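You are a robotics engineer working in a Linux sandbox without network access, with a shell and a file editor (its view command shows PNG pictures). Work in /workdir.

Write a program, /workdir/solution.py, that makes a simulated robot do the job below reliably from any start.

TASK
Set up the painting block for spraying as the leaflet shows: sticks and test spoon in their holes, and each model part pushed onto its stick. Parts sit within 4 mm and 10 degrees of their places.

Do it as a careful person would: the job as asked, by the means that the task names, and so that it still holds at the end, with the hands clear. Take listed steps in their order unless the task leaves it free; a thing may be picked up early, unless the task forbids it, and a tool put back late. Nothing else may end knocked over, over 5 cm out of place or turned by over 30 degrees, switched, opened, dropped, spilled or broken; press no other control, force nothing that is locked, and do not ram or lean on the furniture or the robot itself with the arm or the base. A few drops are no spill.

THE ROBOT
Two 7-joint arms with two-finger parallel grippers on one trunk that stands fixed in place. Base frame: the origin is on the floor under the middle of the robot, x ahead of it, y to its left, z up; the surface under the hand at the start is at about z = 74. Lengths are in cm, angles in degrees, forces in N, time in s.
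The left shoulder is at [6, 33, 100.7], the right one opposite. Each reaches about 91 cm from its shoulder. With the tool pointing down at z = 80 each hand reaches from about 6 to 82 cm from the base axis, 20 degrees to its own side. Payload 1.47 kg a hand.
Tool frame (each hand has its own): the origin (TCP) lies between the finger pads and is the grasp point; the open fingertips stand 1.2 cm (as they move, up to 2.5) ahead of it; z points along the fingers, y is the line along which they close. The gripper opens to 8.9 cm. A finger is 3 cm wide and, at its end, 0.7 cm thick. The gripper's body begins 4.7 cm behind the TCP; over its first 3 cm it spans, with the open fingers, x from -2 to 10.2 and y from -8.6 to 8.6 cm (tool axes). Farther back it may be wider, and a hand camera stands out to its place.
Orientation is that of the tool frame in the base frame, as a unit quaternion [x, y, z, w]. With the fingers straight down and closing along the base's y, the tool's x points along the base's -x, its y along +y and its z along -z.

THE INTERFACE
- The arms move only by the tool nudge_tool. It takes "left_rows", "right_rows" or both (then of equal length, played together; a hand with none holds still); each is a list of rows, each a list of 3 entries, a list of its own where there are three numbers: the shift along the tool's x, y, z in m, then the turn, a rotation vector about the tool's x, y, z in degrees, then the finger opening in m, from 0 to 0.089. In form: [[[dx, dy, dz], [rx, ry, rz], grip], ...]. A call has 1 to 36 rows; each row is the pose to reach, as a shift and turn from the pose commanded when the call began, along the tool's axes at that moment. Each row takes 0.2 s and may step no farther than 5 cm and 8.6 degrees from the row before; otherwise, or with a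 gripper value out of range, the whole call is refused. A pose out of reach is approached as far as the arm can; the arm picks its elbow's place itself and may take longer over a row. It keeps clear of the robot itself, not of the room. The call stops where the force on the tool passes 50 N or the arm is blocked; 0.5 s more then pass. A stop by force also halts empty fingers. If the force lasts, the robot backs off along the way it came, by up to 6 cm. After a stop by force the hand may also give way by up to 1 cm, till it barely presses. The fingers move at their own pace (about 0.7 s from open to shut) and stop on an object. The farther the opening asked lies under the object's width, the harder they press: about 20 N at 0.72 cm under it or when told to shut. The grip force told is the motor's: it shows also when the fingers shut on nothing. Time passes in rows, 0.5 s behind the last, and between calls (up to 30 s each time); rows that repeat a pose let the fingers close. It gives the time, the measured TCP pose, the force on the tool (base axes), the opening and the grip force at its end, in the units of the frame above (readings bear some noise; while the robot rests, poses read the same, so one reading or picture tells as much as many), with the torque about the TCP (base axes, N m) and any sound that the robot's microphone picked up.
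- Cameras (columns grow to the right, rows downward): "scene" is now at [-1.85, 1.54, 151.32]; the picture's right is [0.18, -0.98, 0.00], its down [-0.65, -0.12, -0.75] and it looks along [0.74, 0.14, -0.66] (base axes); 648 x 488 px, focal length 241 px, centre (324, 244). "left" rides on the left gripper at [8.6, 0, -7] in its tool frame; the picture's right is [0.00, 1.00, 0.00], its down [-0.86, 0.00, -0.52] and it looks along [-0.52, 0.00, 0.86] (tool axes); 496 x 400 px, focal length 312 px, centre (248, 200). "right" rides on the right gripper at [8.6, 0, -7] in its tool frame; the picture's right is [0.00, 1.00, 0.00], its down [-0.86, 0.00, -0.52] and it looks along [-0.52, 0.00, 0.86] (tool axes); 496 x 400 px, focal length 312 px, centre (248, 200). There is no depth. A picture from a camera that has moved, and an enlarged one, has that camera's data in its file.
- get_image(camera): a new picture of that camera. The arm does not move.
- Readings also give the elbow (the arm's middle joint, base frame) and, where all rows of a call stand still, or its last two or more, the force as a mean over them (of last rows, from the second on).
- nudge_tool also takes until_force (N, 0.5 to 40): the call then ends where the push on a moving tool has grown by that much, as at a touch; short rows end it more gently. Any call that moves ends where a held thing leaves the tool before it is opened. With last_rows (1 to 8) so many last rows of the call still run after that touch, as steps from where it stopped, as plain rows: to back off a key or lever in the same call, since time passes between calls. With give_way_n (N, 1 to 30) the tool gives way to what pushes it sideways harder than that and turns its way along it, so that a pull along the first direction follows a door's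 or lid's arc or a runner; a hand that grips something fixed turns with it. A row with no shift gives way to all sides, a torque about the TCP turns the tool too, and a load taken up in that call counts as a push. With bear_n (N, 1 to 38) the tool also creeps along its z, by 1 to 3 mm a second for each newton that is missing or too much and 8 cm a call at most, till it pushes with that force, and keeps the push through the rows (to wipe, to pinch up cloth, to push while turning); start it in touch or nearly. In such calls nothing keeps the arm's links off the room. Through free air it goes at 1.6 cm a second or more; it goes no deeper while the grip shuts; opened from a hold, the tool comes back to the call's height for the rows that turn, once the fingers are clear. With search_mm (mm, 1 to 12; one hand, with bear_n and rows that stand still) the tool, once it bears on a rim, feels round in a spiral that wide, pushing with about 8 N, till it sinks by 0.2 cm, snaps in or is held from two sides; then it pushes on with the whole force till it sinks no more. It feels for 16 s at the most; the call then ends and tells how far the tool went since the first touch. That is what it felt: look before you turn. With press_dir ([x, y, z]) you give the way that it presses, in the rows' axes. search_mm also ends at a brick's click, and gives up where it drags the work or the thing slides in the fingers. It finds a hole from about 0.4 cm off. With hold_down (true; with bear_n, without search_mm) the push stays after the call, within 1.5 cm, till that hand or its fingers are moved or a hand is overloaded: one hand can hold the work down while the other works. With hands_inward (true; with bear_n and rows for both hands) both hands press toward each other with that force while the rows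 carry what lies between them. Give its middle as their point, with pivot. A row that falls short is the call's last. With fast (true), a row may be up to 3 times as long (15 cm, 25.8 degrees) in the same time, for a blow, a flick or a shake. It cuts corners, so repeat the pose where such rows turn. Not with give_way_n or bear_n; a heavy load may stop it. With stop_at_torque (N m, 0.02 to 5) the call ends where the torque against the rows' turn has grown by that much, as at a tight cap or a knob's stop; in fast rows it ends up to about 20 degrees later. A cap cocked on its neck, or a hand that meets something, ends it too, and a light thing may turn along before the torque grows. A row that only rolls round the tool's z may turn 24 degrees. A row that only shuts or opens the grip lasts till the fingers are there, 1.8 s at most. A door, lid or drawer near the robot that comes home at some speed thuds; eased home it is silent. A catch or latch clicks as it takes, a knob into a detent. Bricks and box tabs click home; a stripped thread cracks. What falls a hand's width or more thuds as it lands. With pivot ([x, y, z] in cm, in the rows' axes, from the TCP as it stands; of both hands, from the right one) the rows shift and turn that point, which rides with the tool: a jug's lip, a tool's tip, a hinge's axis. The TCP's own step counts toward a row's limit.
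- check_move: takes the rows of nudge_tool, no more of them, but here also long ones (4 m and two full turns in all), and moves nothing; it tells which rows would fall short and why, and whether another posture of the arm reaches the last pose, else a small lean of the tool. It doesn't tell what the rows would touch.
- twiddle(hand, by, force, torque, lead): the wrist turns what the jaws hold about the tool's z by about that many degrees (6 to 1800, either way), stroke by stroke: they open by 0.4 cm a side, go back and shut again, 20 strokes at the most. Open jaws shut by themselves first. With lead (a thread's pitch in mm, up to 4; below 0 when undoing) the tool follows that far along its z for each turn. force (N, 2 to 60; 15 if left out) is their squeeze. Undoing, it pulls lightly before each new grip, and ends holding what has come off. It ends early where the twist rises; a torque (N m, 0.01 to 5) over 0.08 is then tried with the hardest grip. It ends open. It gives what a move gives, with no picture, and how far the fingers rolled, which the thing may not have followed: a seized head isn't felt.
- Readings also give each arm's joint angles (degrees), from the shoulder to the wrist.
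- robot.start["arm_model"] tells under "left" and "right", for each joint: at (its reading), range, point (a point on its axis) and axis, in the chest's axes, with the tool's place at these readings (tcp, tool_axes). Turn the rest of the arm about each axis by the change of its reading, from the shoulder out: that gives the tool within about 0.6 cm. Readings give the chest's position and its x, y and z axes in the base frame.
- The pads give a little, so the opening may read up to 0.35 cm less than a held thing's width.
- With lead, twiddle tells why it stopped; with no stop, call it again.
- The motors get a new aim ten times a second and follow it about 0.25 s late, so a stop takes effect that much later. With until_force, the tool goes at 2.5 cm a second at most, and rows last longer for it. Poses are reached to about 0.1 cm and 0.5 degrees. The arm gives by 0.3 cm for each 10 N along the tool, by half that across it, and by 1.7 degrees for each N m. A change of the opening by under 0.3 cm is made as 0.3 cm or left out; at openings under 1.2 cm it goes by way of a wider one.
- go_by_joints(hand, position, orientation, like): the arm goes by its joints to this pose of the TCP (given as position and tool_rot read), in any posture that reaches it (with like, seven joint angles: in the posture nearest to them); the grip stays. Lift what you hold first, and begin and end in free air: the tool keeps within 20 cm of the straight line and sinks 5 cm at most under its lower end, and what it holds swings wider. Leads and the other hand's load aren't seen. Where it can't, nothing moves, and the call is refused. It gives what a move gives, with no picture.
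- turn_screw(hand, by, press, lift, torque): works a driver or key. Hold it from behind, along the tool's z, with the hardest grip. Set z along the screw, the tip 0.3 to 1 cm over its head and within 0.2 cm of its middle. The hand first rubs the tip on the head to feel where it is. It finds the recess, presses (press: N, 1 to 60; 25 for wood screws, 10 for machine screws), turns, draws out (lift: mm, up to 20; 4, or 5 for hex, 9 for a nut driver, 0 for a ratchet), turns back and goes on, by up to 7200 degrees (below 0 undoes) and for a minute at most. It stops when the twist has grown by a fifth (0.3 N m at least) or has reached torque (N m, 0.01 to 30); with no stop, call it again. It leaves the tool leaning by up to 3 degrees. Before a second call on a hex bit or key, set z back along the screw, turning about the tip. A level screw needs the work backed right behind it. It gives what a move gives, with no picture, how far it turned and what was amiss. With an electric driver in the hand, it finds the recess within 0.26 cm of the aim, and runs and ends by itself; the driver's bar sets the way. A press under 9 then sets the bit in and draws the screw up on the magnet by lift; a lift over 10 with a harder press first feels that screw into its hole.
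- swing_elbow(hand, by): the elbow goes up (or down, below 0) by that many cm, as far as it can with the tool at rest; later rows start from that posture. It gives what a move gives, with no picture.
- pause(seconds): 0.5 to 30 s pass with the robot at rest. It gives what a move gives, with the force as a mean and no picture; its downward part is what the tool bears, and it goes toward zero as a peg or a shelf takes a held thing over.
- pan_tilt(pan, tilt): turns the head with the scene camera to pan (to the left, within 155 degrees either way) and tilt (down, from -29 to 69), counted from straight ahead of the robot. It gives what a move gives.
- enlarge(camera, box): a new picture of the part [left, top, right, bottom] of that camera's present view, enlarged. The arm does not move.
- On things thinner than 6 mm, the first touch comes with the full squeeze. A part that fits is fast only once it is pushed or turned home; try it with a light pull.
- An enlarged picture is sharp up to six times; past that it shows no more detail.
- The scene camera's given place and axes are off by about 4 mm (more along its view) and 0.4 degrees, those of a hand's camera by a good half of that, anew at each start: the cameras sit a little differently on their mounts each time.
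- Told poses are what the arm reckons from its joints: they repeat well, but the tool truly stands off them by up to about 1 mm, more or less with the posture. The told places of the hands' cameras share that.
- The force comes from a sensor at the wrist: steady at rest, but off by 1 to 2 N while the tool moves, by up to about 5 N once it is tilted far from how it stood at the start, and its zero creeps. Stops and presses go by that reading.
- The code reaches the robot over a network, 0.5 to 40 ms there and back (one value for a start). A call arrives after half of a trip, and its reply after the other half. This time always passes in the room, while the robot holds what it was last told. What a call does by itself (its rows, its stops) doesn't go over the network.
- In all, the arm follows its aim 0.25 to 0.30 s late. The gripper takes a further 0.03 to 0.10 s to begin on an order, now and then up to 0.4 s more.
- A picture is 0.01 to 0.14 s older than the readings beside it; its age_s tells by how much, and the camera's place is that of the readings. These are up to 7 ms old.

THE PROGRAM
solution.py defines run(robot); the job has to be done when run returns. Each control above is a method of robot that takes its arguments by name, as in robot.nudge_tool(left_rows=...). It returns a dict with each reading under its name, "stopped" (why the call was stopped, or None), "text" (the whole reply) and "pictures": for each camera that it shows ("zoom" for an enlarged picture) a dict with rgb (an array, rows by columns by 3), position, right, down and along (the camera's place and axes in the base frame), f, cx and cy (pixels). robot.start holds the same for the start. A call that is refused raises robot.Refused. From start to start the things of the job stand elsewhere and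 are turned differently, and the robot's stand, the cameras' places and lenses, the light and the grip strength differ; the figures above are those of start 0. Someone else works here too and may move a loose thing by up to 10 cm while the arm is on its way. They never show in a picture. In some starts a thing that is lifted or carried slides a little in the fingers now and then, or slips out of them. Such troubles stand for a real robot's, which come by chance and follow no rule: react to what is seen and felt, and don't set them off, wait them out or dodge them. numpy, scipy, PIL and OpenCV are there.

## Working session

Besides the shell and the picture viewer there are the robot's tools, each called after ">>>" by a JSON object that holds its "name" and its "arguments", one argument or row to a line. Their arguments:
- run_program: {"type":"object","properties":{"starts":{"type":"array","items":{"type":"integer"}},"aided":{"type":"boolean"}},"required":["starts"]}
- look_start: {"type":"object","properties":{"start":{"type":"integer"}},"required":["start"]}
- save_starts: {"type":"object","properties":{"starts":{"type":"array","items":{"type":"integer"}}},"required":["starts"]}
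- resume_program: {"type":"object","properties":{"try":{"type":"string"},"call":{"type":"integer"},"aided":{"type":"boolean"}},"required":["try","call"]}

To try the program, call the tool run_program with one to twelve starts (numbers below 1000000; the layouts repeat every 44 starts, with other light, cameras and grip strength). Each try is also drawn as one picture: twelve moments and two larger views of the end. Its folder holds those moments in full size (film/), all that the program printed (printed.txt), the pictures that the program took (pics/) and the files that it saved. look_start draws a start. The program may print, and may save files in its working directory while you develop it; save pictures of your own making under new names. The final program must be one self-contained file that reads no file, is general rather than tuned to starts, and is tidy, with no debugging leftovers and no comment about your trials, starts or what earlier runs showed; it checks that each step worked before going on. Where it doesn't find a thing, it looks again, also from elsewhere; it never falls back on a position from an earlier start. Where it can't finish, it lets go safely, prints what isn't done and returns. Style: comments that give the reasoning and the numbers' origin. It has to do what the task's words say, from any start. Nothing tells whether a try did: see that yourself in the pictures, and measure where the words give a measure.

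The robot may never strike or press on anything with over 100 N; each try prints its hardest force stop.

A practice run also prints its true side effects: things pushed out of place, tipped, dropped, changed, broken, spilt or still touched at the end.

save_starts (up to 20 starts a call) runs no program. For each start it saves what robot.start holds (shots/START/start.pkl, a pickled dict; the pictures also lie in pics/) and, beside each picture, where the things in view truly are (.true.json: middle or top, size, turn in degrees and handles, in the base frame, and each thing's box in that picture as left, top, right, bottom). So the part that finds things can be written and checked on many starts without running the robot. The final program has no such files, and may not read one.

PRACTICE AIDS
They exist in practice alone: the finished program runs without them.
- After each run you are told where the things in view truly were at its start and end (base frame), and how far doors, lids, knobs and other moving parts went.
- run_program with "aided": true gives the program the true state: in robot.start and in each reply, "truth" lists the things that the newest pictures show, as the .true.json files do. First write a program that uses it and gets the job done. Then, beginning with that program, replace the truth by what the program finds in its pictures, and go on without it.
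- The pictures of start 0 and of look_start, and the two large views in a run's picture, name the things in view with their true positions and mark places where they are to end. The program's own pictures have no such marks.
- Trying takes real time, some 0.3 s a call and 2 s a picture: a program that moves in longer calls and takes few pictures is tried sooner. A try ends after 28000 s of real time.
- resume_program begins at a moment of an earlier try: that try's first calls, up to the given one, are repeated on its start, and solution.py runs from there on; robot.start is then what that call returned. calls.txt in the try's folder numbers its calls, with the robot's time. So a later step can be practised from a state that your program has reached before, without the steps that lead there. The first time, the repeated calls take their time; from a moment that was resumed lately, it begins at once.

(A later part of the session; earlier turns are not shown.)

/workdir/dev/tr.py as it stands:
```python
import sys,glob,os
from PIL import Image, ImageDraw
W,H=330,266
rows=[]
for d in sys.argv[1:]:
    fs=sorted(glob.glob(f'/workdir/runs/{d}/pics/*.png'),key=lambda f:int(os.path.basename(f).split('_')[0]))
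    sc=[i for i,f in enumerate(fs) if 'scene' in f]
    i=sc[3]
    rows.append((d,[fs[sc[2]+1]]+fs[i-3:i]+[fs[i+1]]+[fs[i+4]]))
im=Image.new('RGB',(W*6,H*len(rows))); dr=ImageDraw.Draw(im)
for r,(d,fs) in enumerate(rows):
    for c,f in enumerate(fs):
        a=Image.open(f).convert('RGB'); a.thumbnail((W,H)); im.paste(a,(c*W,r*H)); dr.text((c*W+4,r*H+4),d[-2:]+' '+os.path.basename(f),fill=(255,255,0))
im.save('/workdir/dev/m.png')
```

View /workdir/dev/endmont_a.png

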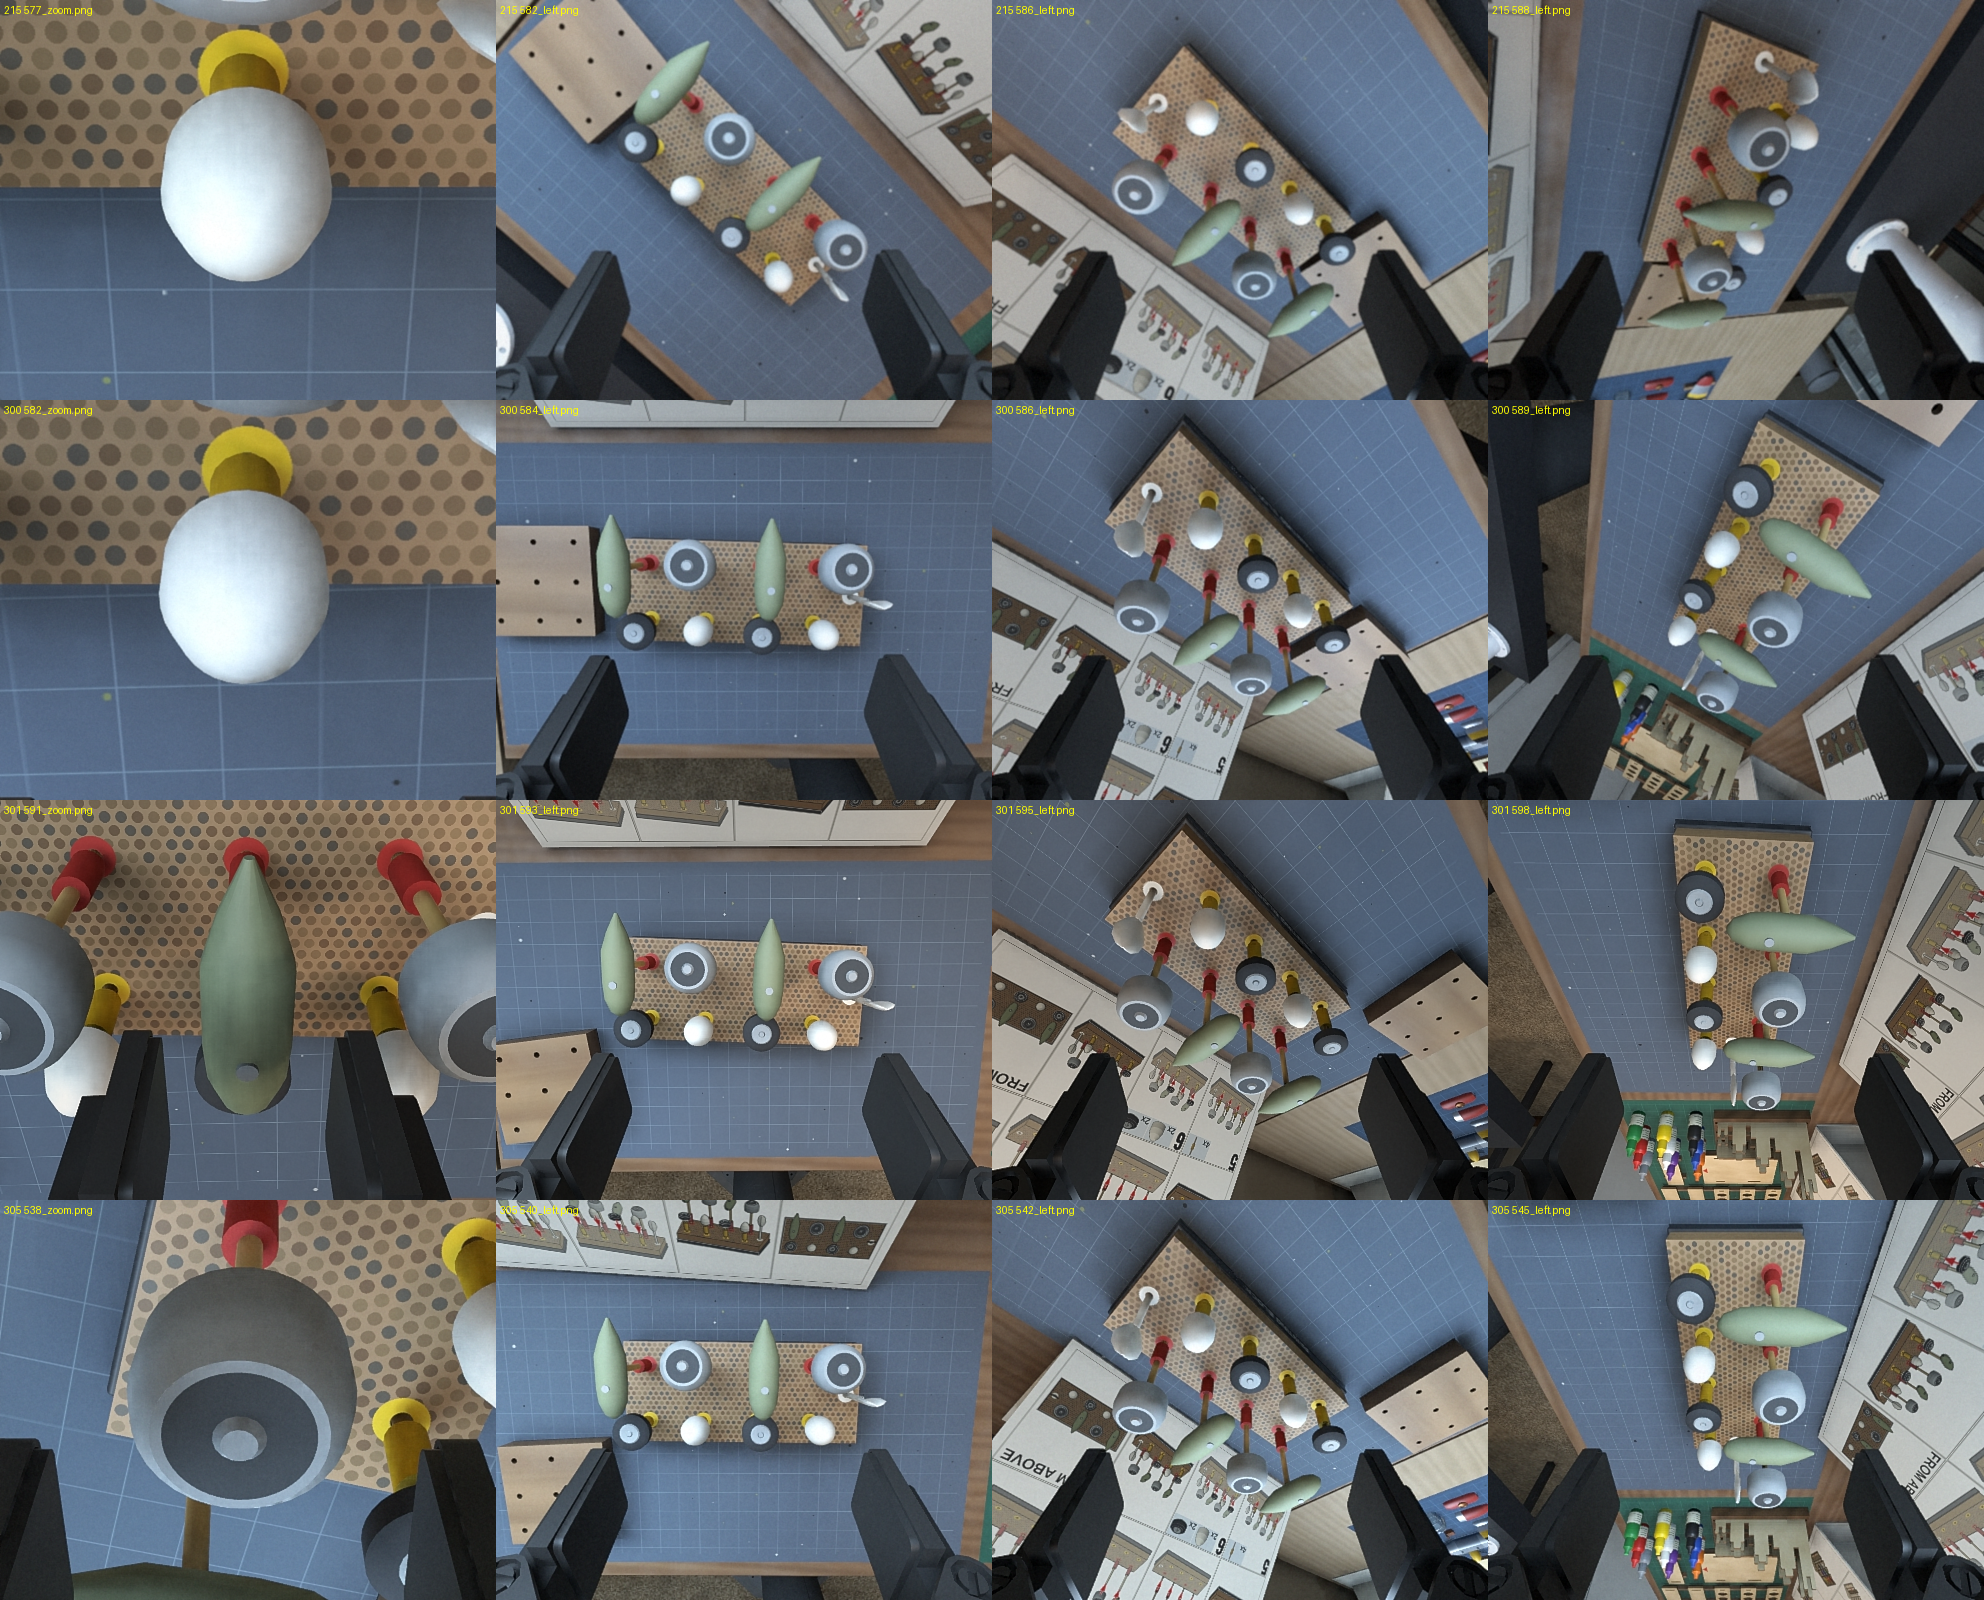

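View /workdir/dev/endmont_b.png

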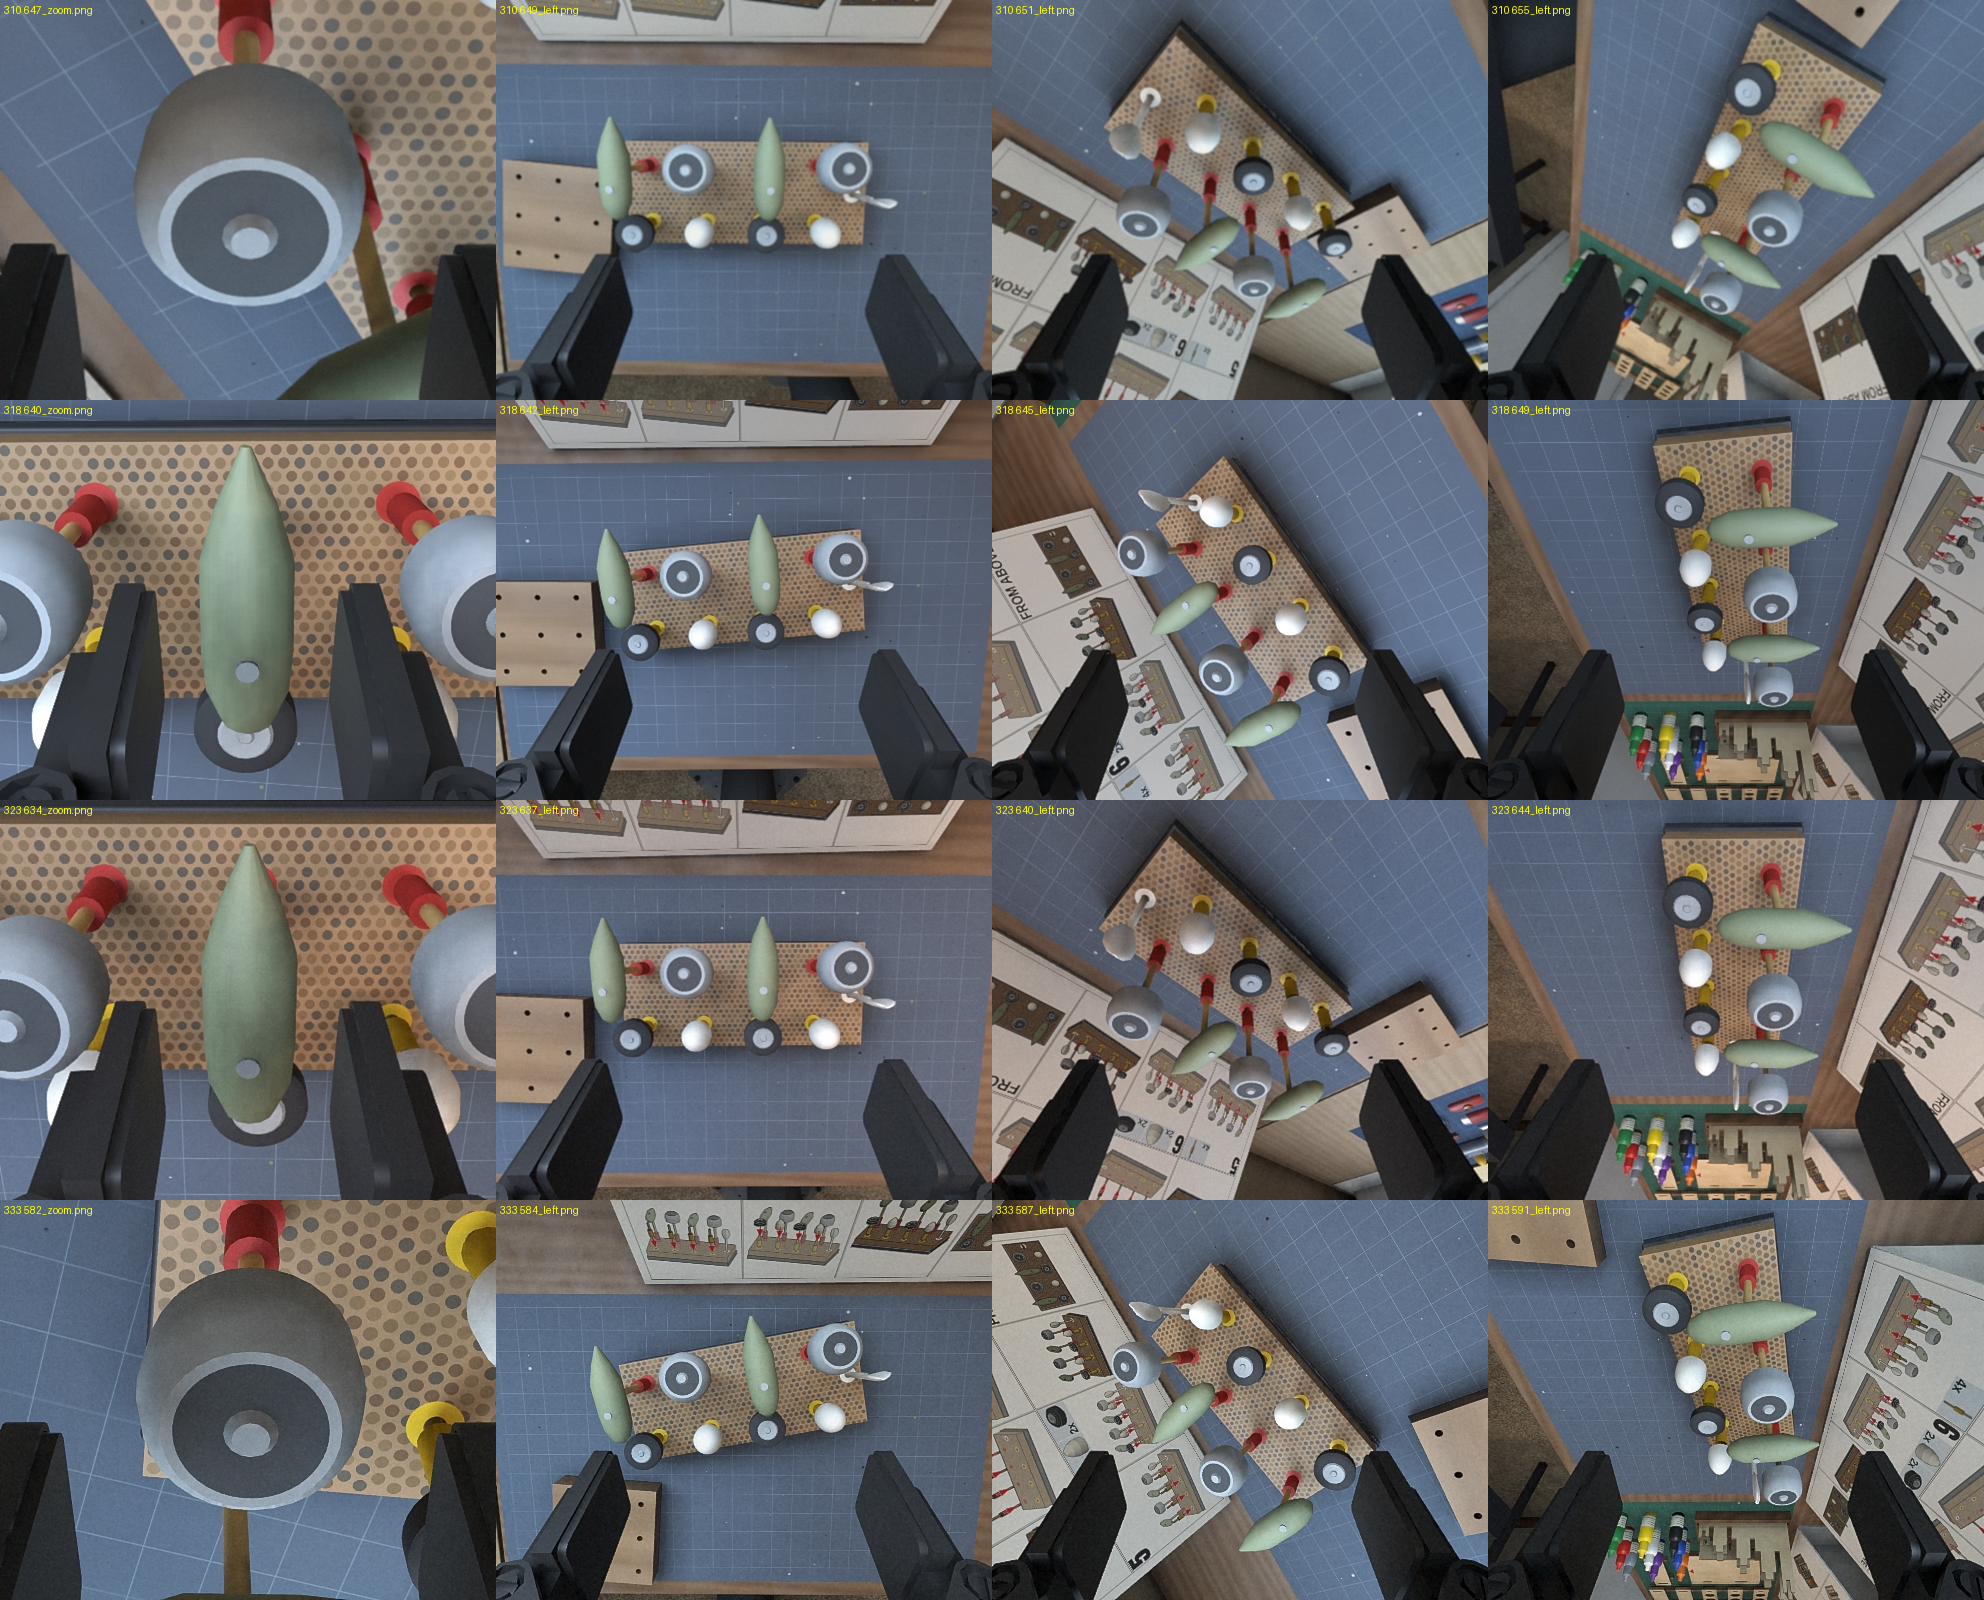

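View /workdir/dev/endmont_c.png

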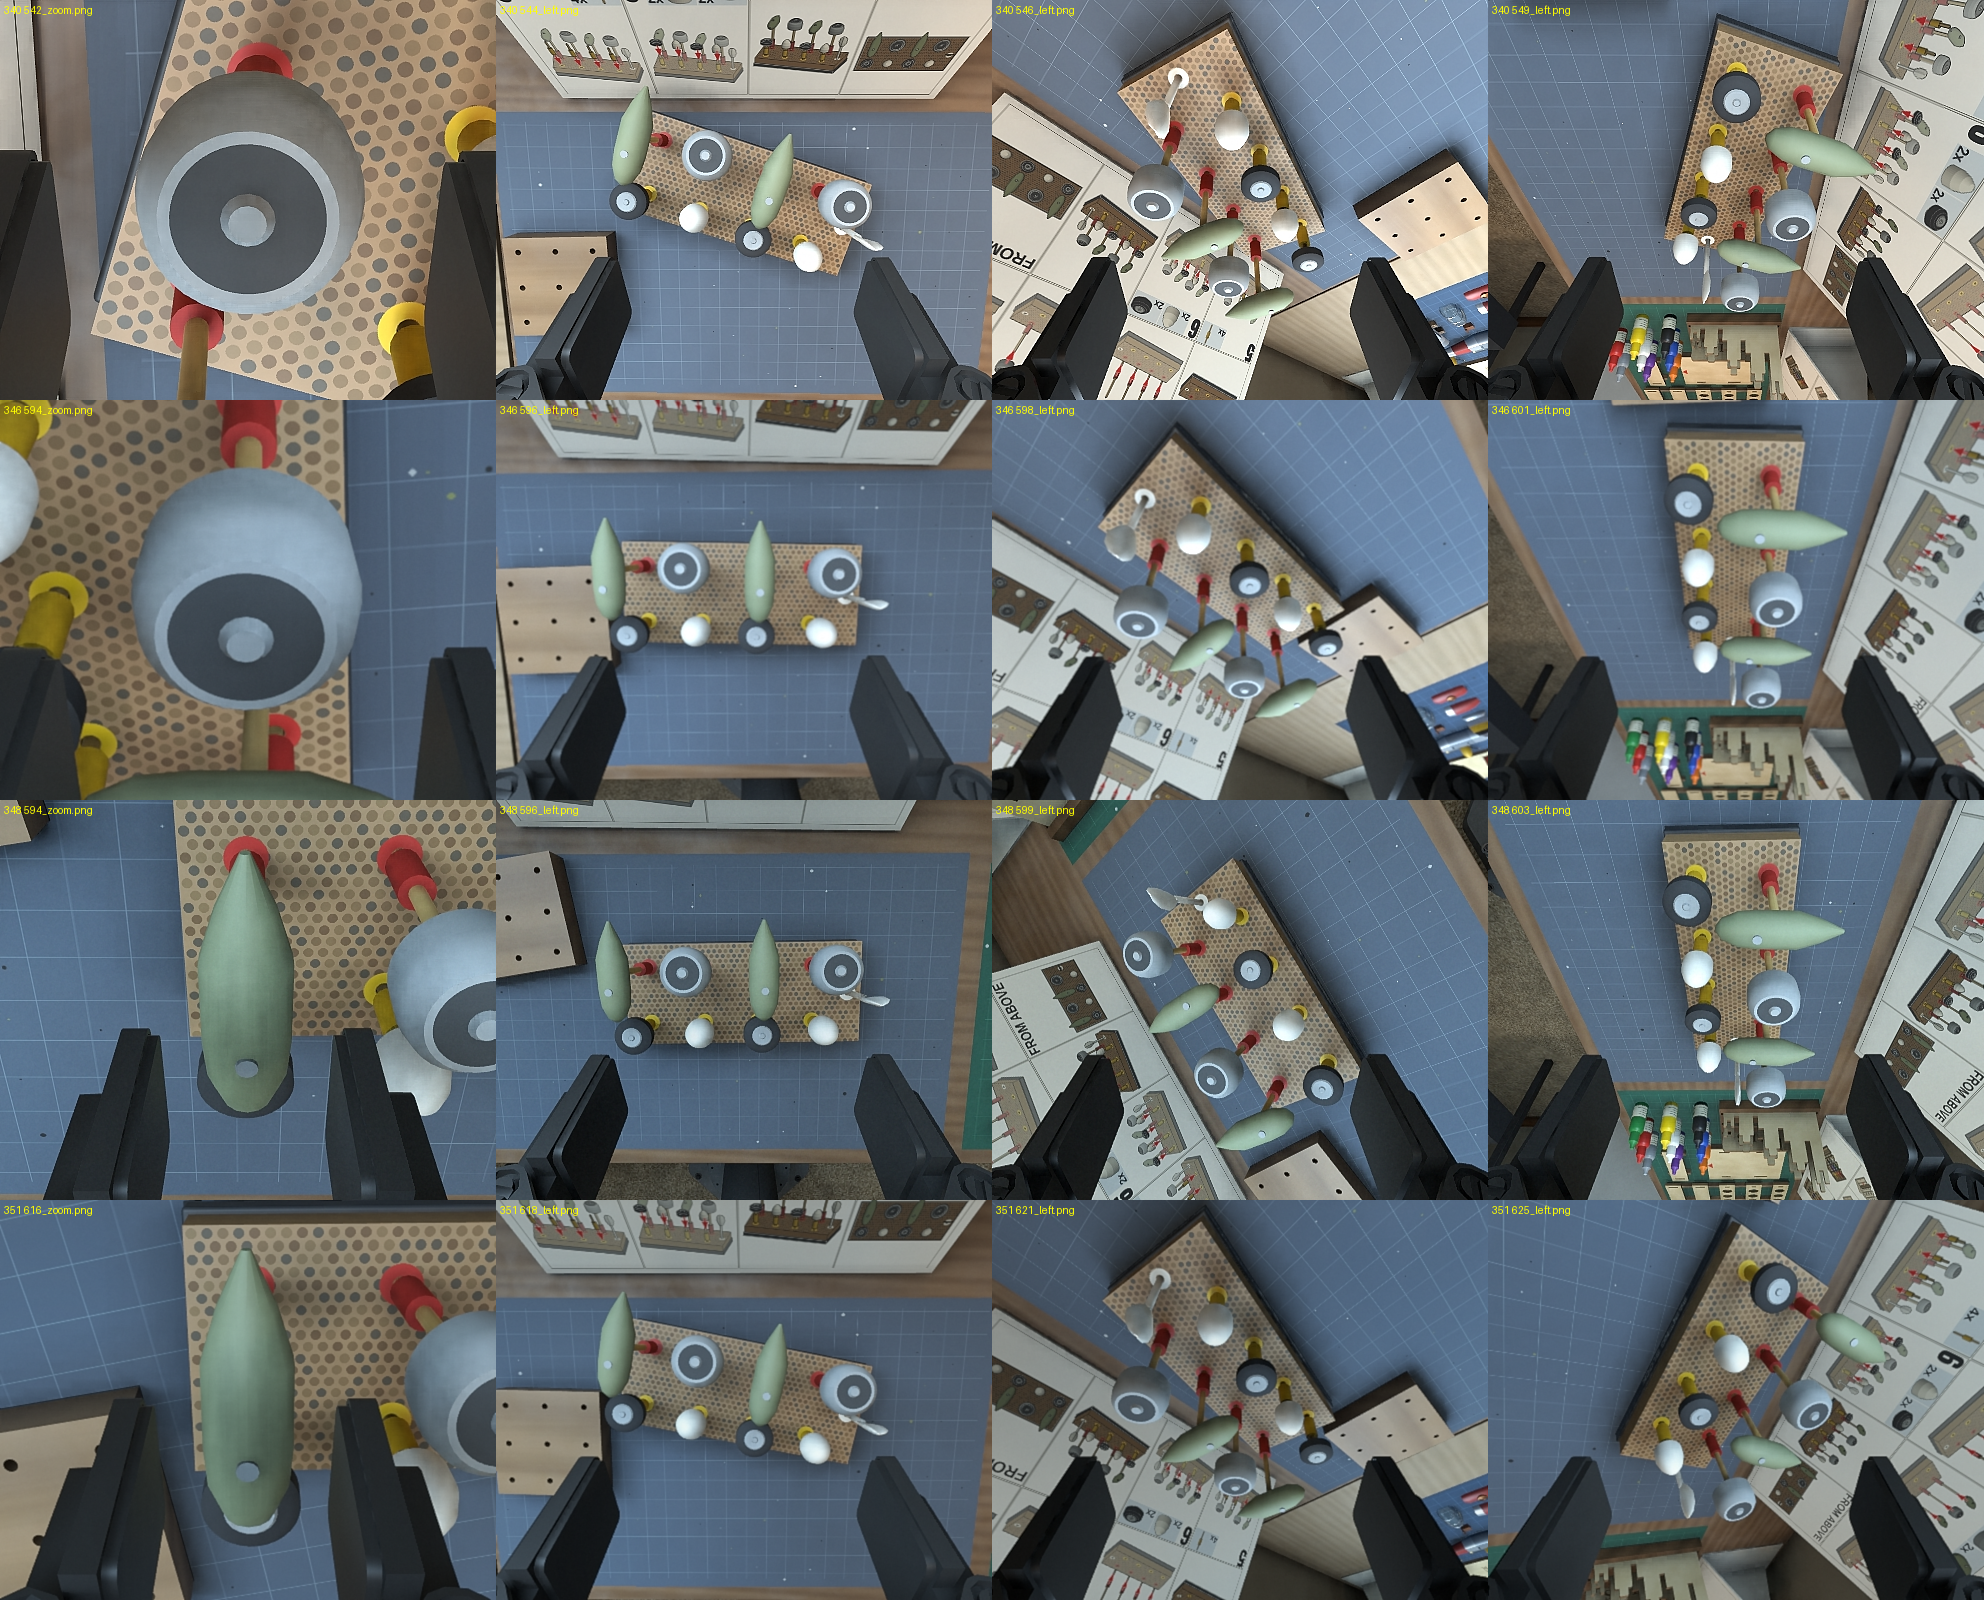

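```bash
cd /workdir; python3 dev/tr.py 038_start215 038_start300 038_start310 038_start333; cp dev/m.png dev/m_a.png; python3 dev/tr.py 038_start318 038_start323 038_start346 038_start351; cp dev/m.png dev/m_b.png; grep -n "go_by_joints" runs/038_start*/calls.txt | cut -c1-260
```

```text
runs/038_start215/calls.txt:1:1 3.6 s go_by_joints
runs/038_start215/calls.txt:2:2 7.1 s go_by_joints
runs/038_start215/calls.txt:7:7 16.0 s go_by_joints
runs/038_start215/calls.txt:11:11 23.4 s go_by_joints
runs/038_start215/calls.txt:15:15 33.5 s go_by_joints
runs/038_start215/calls.txt:18:18 42.8 s go_by_joints
runs/038_start215/calls.txt:20:20 48.3 s go_by_joints
runs/038_start215/calls.txt:24:24 56.7 s go_by_joints
runs/038_start215/calls.txt:29:29 67.5 s go_by_joints
runs/038_start215/calls.txt:34:34 103.4 s go_by_joints
runs/038_start215/calls.txt:52:52 136.1 s go_by_joints
runs/038_start215/calls.txt:56:56 143.2 s go_by_joints
runs/038_start215/calls.txt:123:123 264.6 s go_by_joints
runs/038_start215/calls.txt:226:226 427.4 s go_by_joints
runs/038_start215/calls.txt:269:269 495.2 s go_by_joints
runs/038_start215/calls.txt:322:322 628.9 s go_by_joints
runs/038_start215/calls.txt:324:324 636.4 s go_by_joints
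runs/038_start215/calls.txt:335:335 653.1 s go_by_joints
runs/038_start215/calls.txt:351:351 698.9 s go_by_joints
runs/038_start215/calls.txt:363:363 718.6 s go_by_joints
runs/038_start215/calls.txt:473:473 891.1 s go_by_joints
runs/038_start215/calls.txt:475:475 898.3 s go_by_joints
runs/038_start215/calls.txt:486:486 916.5 s go_by_joints
runs/038_start215/calls.txt:531:531 982.8 s go_by_joints
runs/038_start215/calls.txt:533:533 988.3 s go_by_joints
runs/038_start215/calls.txt:537:537 997.0 s go_by_joints
runs/038_start215/calls.txt:542:542 1020.7 s go_by_joints
runs/038_start300/calls.txt:1:1 3.7 s go_by_joints
runs/038_start300/calls.txt:2:2 7.7 s go_by_joints
runs/038_start300/calls.txt:7:7 16.8 s go_by_joints
runs/038_start300/calls.txt:11:11 24.4 s go_by_joints
runs/038_start300/calls.txt:15:15 34.6 s go_by_joints
runs/038_start300/calls.txt:18:18 43.3 s go_by_joints
runs/038_start300/calls.txt:20:20 48.8 s go_by_joints
runs/038_start300/calls.txt:26:26 63.8 s go_by_joints
runs/038_start300/calls.txt:29:29 71.3 s go_by_joints
runs/038_start300/calls.txt:57:57 138.8 s go_by_joints
runs/038_start300/calls.txt:120:120 240.4 s go_by_joints
runs/038_start300/calls.txt:198:198 358.3 s go_by_joints
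runs/038_start300/calls.txt:207:207 375.7 s go_by_joints
runs/038_start300/calls.txt:214:214 407.6 s go_by_joints
runs/038_start300/calls.txt:216:216 414.8 s go_by_joints
runs/038_start300/calls.txt:244:244 459.6 s go_by_joints
runs/038_start300/calls.txt:246:246 464.6 s go_by_joints
runs/038_start300/calls.txt:257:257 483.1 s go_by_joints
runs/038_start300/calls.txt:275:275 512.5 s go_by_joints
runs/038_start300/calls.txt:312:312 576.6 s go_by_joints
runs/038_start300/calls.txt:379:379 725.4 s go_by_joints
runs/038_start300/calls.txt:390:390 740.2 s go_by_joints
runs/038_start300/calls.txt:542:542 992.4 s go_by_joints
runs/038_start301/calls.txt:1:1 3.6 s go_by_joints
runs/038_start301/calls.txt:2:2 7.3 s go_by_joints
runs/038_start301/calls.txt:7:7 15.5 s go_by_joints
runs/038_start301/calls.txt:10:10 21.5 s go_by_joints
runs/038_start301/calls.txt:14:14 30.4 s go_by_joints
runs/038_start301/calls.txt:17:17 38.1 s go_by_joints
runs/038_start301/calls.txt:19:19 44.6 s go_by_joints
runs/038_start301/calls.txt:27:27 65.9 s go_by_joints
runs/038_start301/calls.txt:50:50 149.7 s go_by_joints
runs/038_start301/calls.txt:52:52 154.9 s go_by_joints
runs/038_start301/calls.txt:153:153 310.7 s go_by_joints
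runs/038_start301/calls.txt:163:163 326.3 s go_by_joints
runs/038_start301/calls.txt:231:231 431.6 s go_by_joints
runs/038_start301/calls.txt:249:249 460.0 s go_by_joints
runs/038_start301/calls.txt:259:259 475.7 s go_by_joints
runs/038_start301/calls.txt:276:276 502.5 s go_by_joints
runs/038_start301/calls.txt:481:481 857.6 s go_by_joints
runs/038_start301/calls.txt:510:510 902.2 s go_by_joints
runs/038_start301/calls.txt:553:553 999.2 s go_by_joints
runs/038_start305/calls.txt:1:1 3.5 s go_by_joints
runs/038_start305/calls.txt:2:2 7.2 s go_by_joints
runs/038_start305/calls.txt:7:7 16.0 s go_by_joints
runs/038_start305/calls.txt:17:17 44.9 s go_by_joints
runs/038_start305/calls.txt:25:25 65.7 s go_by_joints
runs/038_start305/calls.txt:40:40 114.8 s go_by_joints
runs/038_start305/calls.txt:116:116 238.2 s go_by_joints
runs/038_start305/calls.txt:283:283 522.1 s go_by_joints
runs/038_start305/calls.txt:359:359 648.7 s go_by_joints
runs/038_start305/calls.txt:386:386 691.9 s go_by_joints
runs/038_start305/calls.txt:396:396 708.3 s go_by_joints
runs/038_start305/calls.txt:440:440 775.4 s go_by_joints
runs/038_start305/calls.txt:451:451 795.3 s go_by_joints
runs/038_start305/calls.txt:469:469 822.8 s go_by_joints
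runs/038_start305/calls.txt:471:471 828.9 s go_by_joints
runs/038_start305/calls.txt:501:501 918.8 s go_by_joints
runs/038_start310/calls.txt:1:1 3.6 s go_by_joints
runs/038_start310/calls.txt:2:2 7.3 s go_by_joints
runs/038_start310/calls.txt:7:7 16.6 s go_by_joints
runs/038_start310/calls.txt:15:15 38.9 s go_by_joints
runs/038_start310/calls.txt:17:17 44.4 s go_by_joints
runs/038_start310/calls.txt:25:25 64.7 s go_by_joints
runs/038_start310/calls.txt:30:30 101.3 s go_by_joints
runs/038_start310/calls.txt:40:40 116.6 s go_by_joints
runs/038_start310/calls.txt:51:51 154.1 s go_by_joints
runs/038_start310/calls.txt:153:153 311.3 s go_by_joints
runs/038_start310/calls.txt:188:188 364.3 s go_by_joints
runs/038_start310/calls.txt:230:230 428.5 s go_by_joints
runs/038_start310/calls.txt:292:292 545.9 s go_by_joints
runs/038_start310/calls.txt:384:384 699.8 s go_by_joints
runs/038_start310/calls.txt:396:396 719.1 s go_by_joints
runs/038_start310/calls.txt:402:402 732.3 s go_by_joints
runs/038_start310/calls.txt:410:410 762.3 s go_by_joints
runs/038_start310/calls.txt:412:412 768.1 s go_by_joints
runs/038_start310/calls.txt:430:430 803.9 s go_by_joints
runs/038_start310/calls.txt:438:438 838.3 s go_by_joints
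runs/038_start310/calls.txt:460:460 880.1 s go_by_joints
runs/038_start310/calls.txt:464:464 889.8 s go_by_joints
runs/038_start310/calls.txt:467:467 903.7 s go_by_joints
runs/038_start310/calls.txt:470:470 912.3 s go_by_joints
runs/038_start310/calls.txt:495:495 945.8 s go_by_joints
runs/038_start310/calls.txt:581:581 1079.5 s go_by_joints
runs/038_start310/calls.txt:585:585 1106.5 s go_by_joints
runs/038_start310/calls.txt:605:605 1140.3 s go_by_joints
runs/038_start318/calls.txt:1:1 3.8 s go_by_joints
runs/038_start318/calls.txt:2:2 7.5 s go_by_joints
runs/038_start318/calls.txt:7:7 16.4 s go_by_joints
runs/038_start318/calls.txt:10:10 22.5 s go_by_joints
runs/038_start318/calls.txt:14:14 31.6 s go_by_joints
runs/038_start318/calls.txt:18:18 44.8 s go_by_joints
runs/038_start318/calls.txt:21:21 51.0 s go_by_joints
runs/038_start318/calls.txt:25:25 60.1 s go_by_joints
runs/038_start318/calls.txt:28:28 68.2 s go_by_joints
runs/038_start318/calls.txt:51:51 154.1 s go_by_joints
runs/038_start318/calls.txt:64:64 178.1 s go_by_joints
runs/038_start318/calls.txt:155:155 326.4 s go_by_joints
runs/038_start318/calls.txt:190:190 378.9 s go_by_joints
runs/038_start318/calls.txt:207:207 412.1 s go_by_joints
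runs/038_start318/calls.txt:218:218 431.1 s go_by_joints
runs/038_start318/calls.txt:228:228 450.5 s go_by_joints
runs/038_start318/calls.txt:230:230 457.0 s go_by_joints
runs/038_start318/calls.txt:256:256 497.4 s go_by_joints
runs/038_start318/calls.txt:267:267 515.6 s go_by_joints
runs/038_start318/calls.txt:284:284 547.9 s go_by_joints
runs/038_start318/calls.txt:287:287 554.8 s go_by_joints
runs/038_start318/calls.txt:291:291 571.0 s go_by_joints
runs/038_start318/calls.txt:418:418 802.8 s go_by_joints
runs/038_start318/calls.txt:429:429 820.0 s go_by_joints
runs/038_start318/calls.txt:473:473 887.9 s go_by_joints
runs/038_start318/calls.txt:498:498 922.8 s go_by_joints
runs/038_start318/calls.txt:501:501 931.6 s go_by_joints
runs/038_start318/calls.txt:529:529 976.0 s go_by_joints
runs/038_start318/calls.txt:531:531 982.6 s go_by_joints
runs/038_start318/calls.txt:534:534 988.9 s go_by_joints
runs/038_start318/calls.txt:538:538 998.1 s go_by_joints
runs/038_start318/calls.txt:573:573 1073.8 s go_by_joints
runs/038_start318/calls.txt:577:577 1083.0 s go_by_joints
runs/038_start318/calls.txt:596:596 1127.0 s go_by_joints
runs/038_start318/calls.txt:600:600 1136.2 s go_by_joints
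runs/038_start318/calls.txt:603:603 1156.3 s go_by_joints
runs/038_start323/calls.txt:1:1 3.5 s go_by_joints
runs/038_start323/calls.txt:2:2 6.9 s go_by_joints
runs/038_start323/calls.txt:12:12 27.2 s go_by_joints
runs/038_start323/calls.txt:16:16 37.6 s go_by_joints
runs/038_start323/calls.txt:18:18 43.7 s go_by_joints
runs/038_start323/calls.txt:26:26 65.3 s go_by_joints
runs/038_start323/calls.txt:131:131 258.8 s go_by_joints
runs/038_start323/calls.txt:141:141 273.6 s go_by_joints
runs/038_start323/calls.txt:158:158 300.5 s go_by_joints
runs/038_start323/calls.txt:184:184 345.4 s go_by_joints
runs/038_start323/calls.txt:273:273 483.9 s go_by_joints
runs/038_start323/calls.txt:283:283 501.7 s go_by_joints
runs/038_start323/calls.txt:288:288 517.2 s go_by_joints
runs/038_start323/calls.txt:314:314 555.9 s go_by_joints
runs/038_start323/calls.txt:466:466 823.0 s go_by_joints
runs/038_start323/calls.txt:476:476 838.8 s go_by_joints
runs/038_start323/calls.txt:494:494 864.7 s go_by_joints
runs/038_start323/calls.txt:524:524 915.4 s go_by_joints
runs/038_start323/calls.txt:556:556 965.4 s go_by_joints
runs/038_start323/calls.txt:589:589 1022.9 s go_by_joints
runs/038_start323/calls.txt:593:593 1032.9 s go_by_joints
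runs/038_start323/calls.txt:596:596 1052.0 s go_by_joints
runs/038_start333/calls.txt:1:1 3.5 s go_by_joints
runs/038_start333/calls.txt:2:2 7.2 s go_by_joints
runs/038_start333/calls.txt:7:7 15.8 s go_by_joints
runs/038_start333/calls.txt:15:15 36.7 s go_by_joints
runs/038_start333/calls.txt:17:17 43.3 s go_by_joints
runs/038_start333/calls.txt:25:25 64.8 s go_by_joints
runs/038_start333/calls.txt:30:30 101.4 s go_by_joints
runs/038_start333/calls.txt:107:107 222.0 s go_by_joints
runs/038_start333/calls.txt:160:160 312.2 s go_by_joints
runs/038_start333/calls.txt:163:163 322.5 s go_by_joints
runs/038_start333/calls.txt:174:174 341.4 s go_by_joints
runs/038_start333/calls.txt:188:188 385.1 s go_by_joints
runs/038_start333/calls.txt:214:214 426.0 s go_by_joints
runs/038_start333/calls.txt:226:226 446.8 s go_by_joints
runs/038_start333/calls.txt:512:512 922.4 s go_by_joints
runs/038_start333/calls.txt:515:515 928.5 s go_by_joints
runs/038_start333/calls.txt:519:519 937.6 s go_by_joints
runs/038_start333/calls.txt:539:539 981.5 s go_by_joints
runs/038_start333/calls.txt:543:543 990.7 s go_by_joints
runs/038_start333/calls.txt:546:546 1010.4 s go_by_joints
runs/038_start340/calls.txt:1:1 3.6 s go_by_joints
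runs/038_start340/calls.txt:2:2 7.3 s go_by_joints
runs/038_start340/calls.txt:9:9 21.2 s go_by_joints
runs/038_start340/calls.txt:13:13 30.2 s go_by_joints
runs/038_start340/calls.txt:17:17 43.9 s go_by_joints
runs/038_start340/calls.txt:25:25 65.4 s go_by_joints
runs/038_start340/calls.txt:40:40 120.0 s go_by_joints
runs/038_start340/calls.txt:56:56 147.1 s go_by_joints
runs/038_start340/calls.txt:93:93 203.9 s go_by_joints
runs/038_start340/calls.txt:209:209 382.0 s go_by_joints
runs/038_start340/calls.txt:247:247 449.4 s go_by_joints
runs/038_start340/calls.txt:273:273 510.1 s go_by_joints
runs/038_start340/calls.txt:364:364 660.7 s go_by_joints
runs/038_start340/calls.txt:391:391 702.9 s go_by_joints
runs/038_start340/calls.txt:401:401 718.9 s go_by_joints
runs/038_start340/calls.txt:419:419 746.0 s go_by_joints
runs/038_start340/calls.txt:474:474 839.9 s go_by_joints
runs/038_start340/calls.txt:504:504 926.5 s go_by_joints
runs/038_start346/calls.txt:1:1 3.5 s go_by_joints
runs/038_start346/calls.txt:2:2 7.0 s go_by_joints
runs/038_start346/calls.txt:7:7 15.5 s go_by_joints
runs/038_start346/calls.txt:10:10 21.8 s go_by_joints
runs/038_start346/calls.txt:14:14 30.8 s go_by_joints
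runs/038_start346/calls.txt:18:18 43.7 s go_by_joints
runs/038_start346/calls.txt:26:26 65.5 s go_by_joints
runs/038_start346/calls.txt:56:56 143.9 s go_by_joints
runs/038_start346/calls.txt:145:145 304.4 s go_by_joints
runs/038_start346/calls.txt:149:149 311.8 s go_by_joints
runs/038_start346/calls.txt:153:153 321.7 s go_by_joints
runs/038_start346/calls.txt:158:158 364.6 s go_by_joints
runs/038_start346/calls.txt:210:210 454.6 s go_by_joints
runs/038_start346/calls.txt:232:232 496.2 s go_by_joints
runs/038_start346/calls.txt:258:258 534.5 s go_by_joints
runs/038_start346/calls.txt:269:269 553.7 s go_by_joints
runs/038_start346/calls.txt:286:286 579.1 s go_by_joints
runs/038_start346/calls.txt:298:298 602.6 s go_by_joints
runs/038_start346/calls.txt:364:364 737.4 s go_by_joints
runs/038_start346/calls.txt:390:390 778.7 s go_by_joints
runs/038_start346/calls.txt:416:416 823.9 s go_by_joints
runs/038_start346/calls.txt:443:443 866.1 s go_by_joints
runs/038_start346/calls.txt:454:454 884.0 s go_by_joints
runs/038_start346/calls.txt:527:527 1001.1 s go_by_joints
runs/038_start346/calls.txt:556:556 1084.6 s go_by_joints
runs/038_start348/calls.txt:1:1 3.5 s go_by_joints
runs/038_start348/calls.txt:2:2 7.2 s go_by_joints
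runs/038_start348/calls.txt:9:9 21.4 s go_by_joints
runs/038_start348/calls.txt:13:13 30.5 s go_by_joints
runs/038_start348/calls.txt:17:17 43.6 s go_by_joints
runs/038_start348/calls.txt:25:25 65.4 s go_by_joints
runs/038_start348/calls.txt:39:39 118.6 s go_by_joints
runs/038_start348/calls.txt:99:99 230.8 s go_by_joints
runs/038_start348/calls.txt:110:110 249.4 s go_by_joints
runs/038_start348/calls.txt:201:201 387.7 s go_by_joints
runs/038_start348/calls.txt:227:227 426.6 s go_by_joints
runs/038_start348/calls.txt:253:253 468.1 s go_by_joints
runs/038_start348/calls.txt:405:405 734.4 s go_by_joints
runs/038_start348/calls.txt:459:459 821.5 s go_by_joints
runs/038_start348/calls.txt:487:487 865.6 s go_by_joints
runs/038_start348/calls.txt:490:490 871.8 s go_by_joints
runs/038_start348/calls.txt:494:494 881.2 s go_by_joints
runs/038_start348/calls.txt:528:528 946.0 s go_by_joints
runs/038_start348/calls.txt:532:532 955.0 s go_by_joints
runs/038_start348/calls.txt:551:551 995.6 s go_by_joints
runs/038_start348/calls.txt:555:555 1004.8 s go_by_joints
runs/038_start348/calls.txt:558:558 1025.5 s go_by_joints
runs/038_start351/calls.txt:1:1 3.6 s go_by_joints
runs/038_start351/calls.txt:2:2 7.1 s go_by_joints
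runs/038_start351/calls.txt:12:12 27.9 s go_by_joints
runs/038_start351/calls.txt:16:16 38.4 s go_by_joints
runs/038_start351/calls.txt:18:18 44.8 s go_by_joints
runs/038_start351/calls.txt:26:26 65.8 s go_by_joints
runs/038_start351/calls.txt:44:44 128.8 s go_by_joints
runs/038_start351/calls.txt:48:48 139.1 s go_by_joints
runs/038_start351/calls.txt:51:51 172.8 s go_by_joints
runs/038_start351/calls.txt:53:53 179.8 s go_by_joints
runs/038_start351/calls.txt:73:73 224.4 s go_by_joints
runs/038_start351/calls.txt:99:99 270.4 s go_by_joints
runs/038_start351/calls.txt:175:175 393.0 s go_by_joints
runs/038_start351/calls.txt:214:214 452.4 s go_by_joints
runs/038_start351/calls.txt:249:249 504.2 s go_by_joints
runs/038_start351/calls.txt:266:266 528.6 s go_by_joints
runs/038_start351/calls.txt:320:320 597.3 s go_by_joints
runs/038_start351/calls.txt:446:446 832.0 s go_by_joints
runs/038_start351/calls.txt:556:556 998.3 s go_by_joints
runs/038_start351/calls.txt:575:575 1040.0 s go_by_joints
runs/038_start351/calls.txt:579:579 1050.5 s go_by_joints
runs/038_start351/calls.txt:582:582 1072.8 s go_by_joints
```

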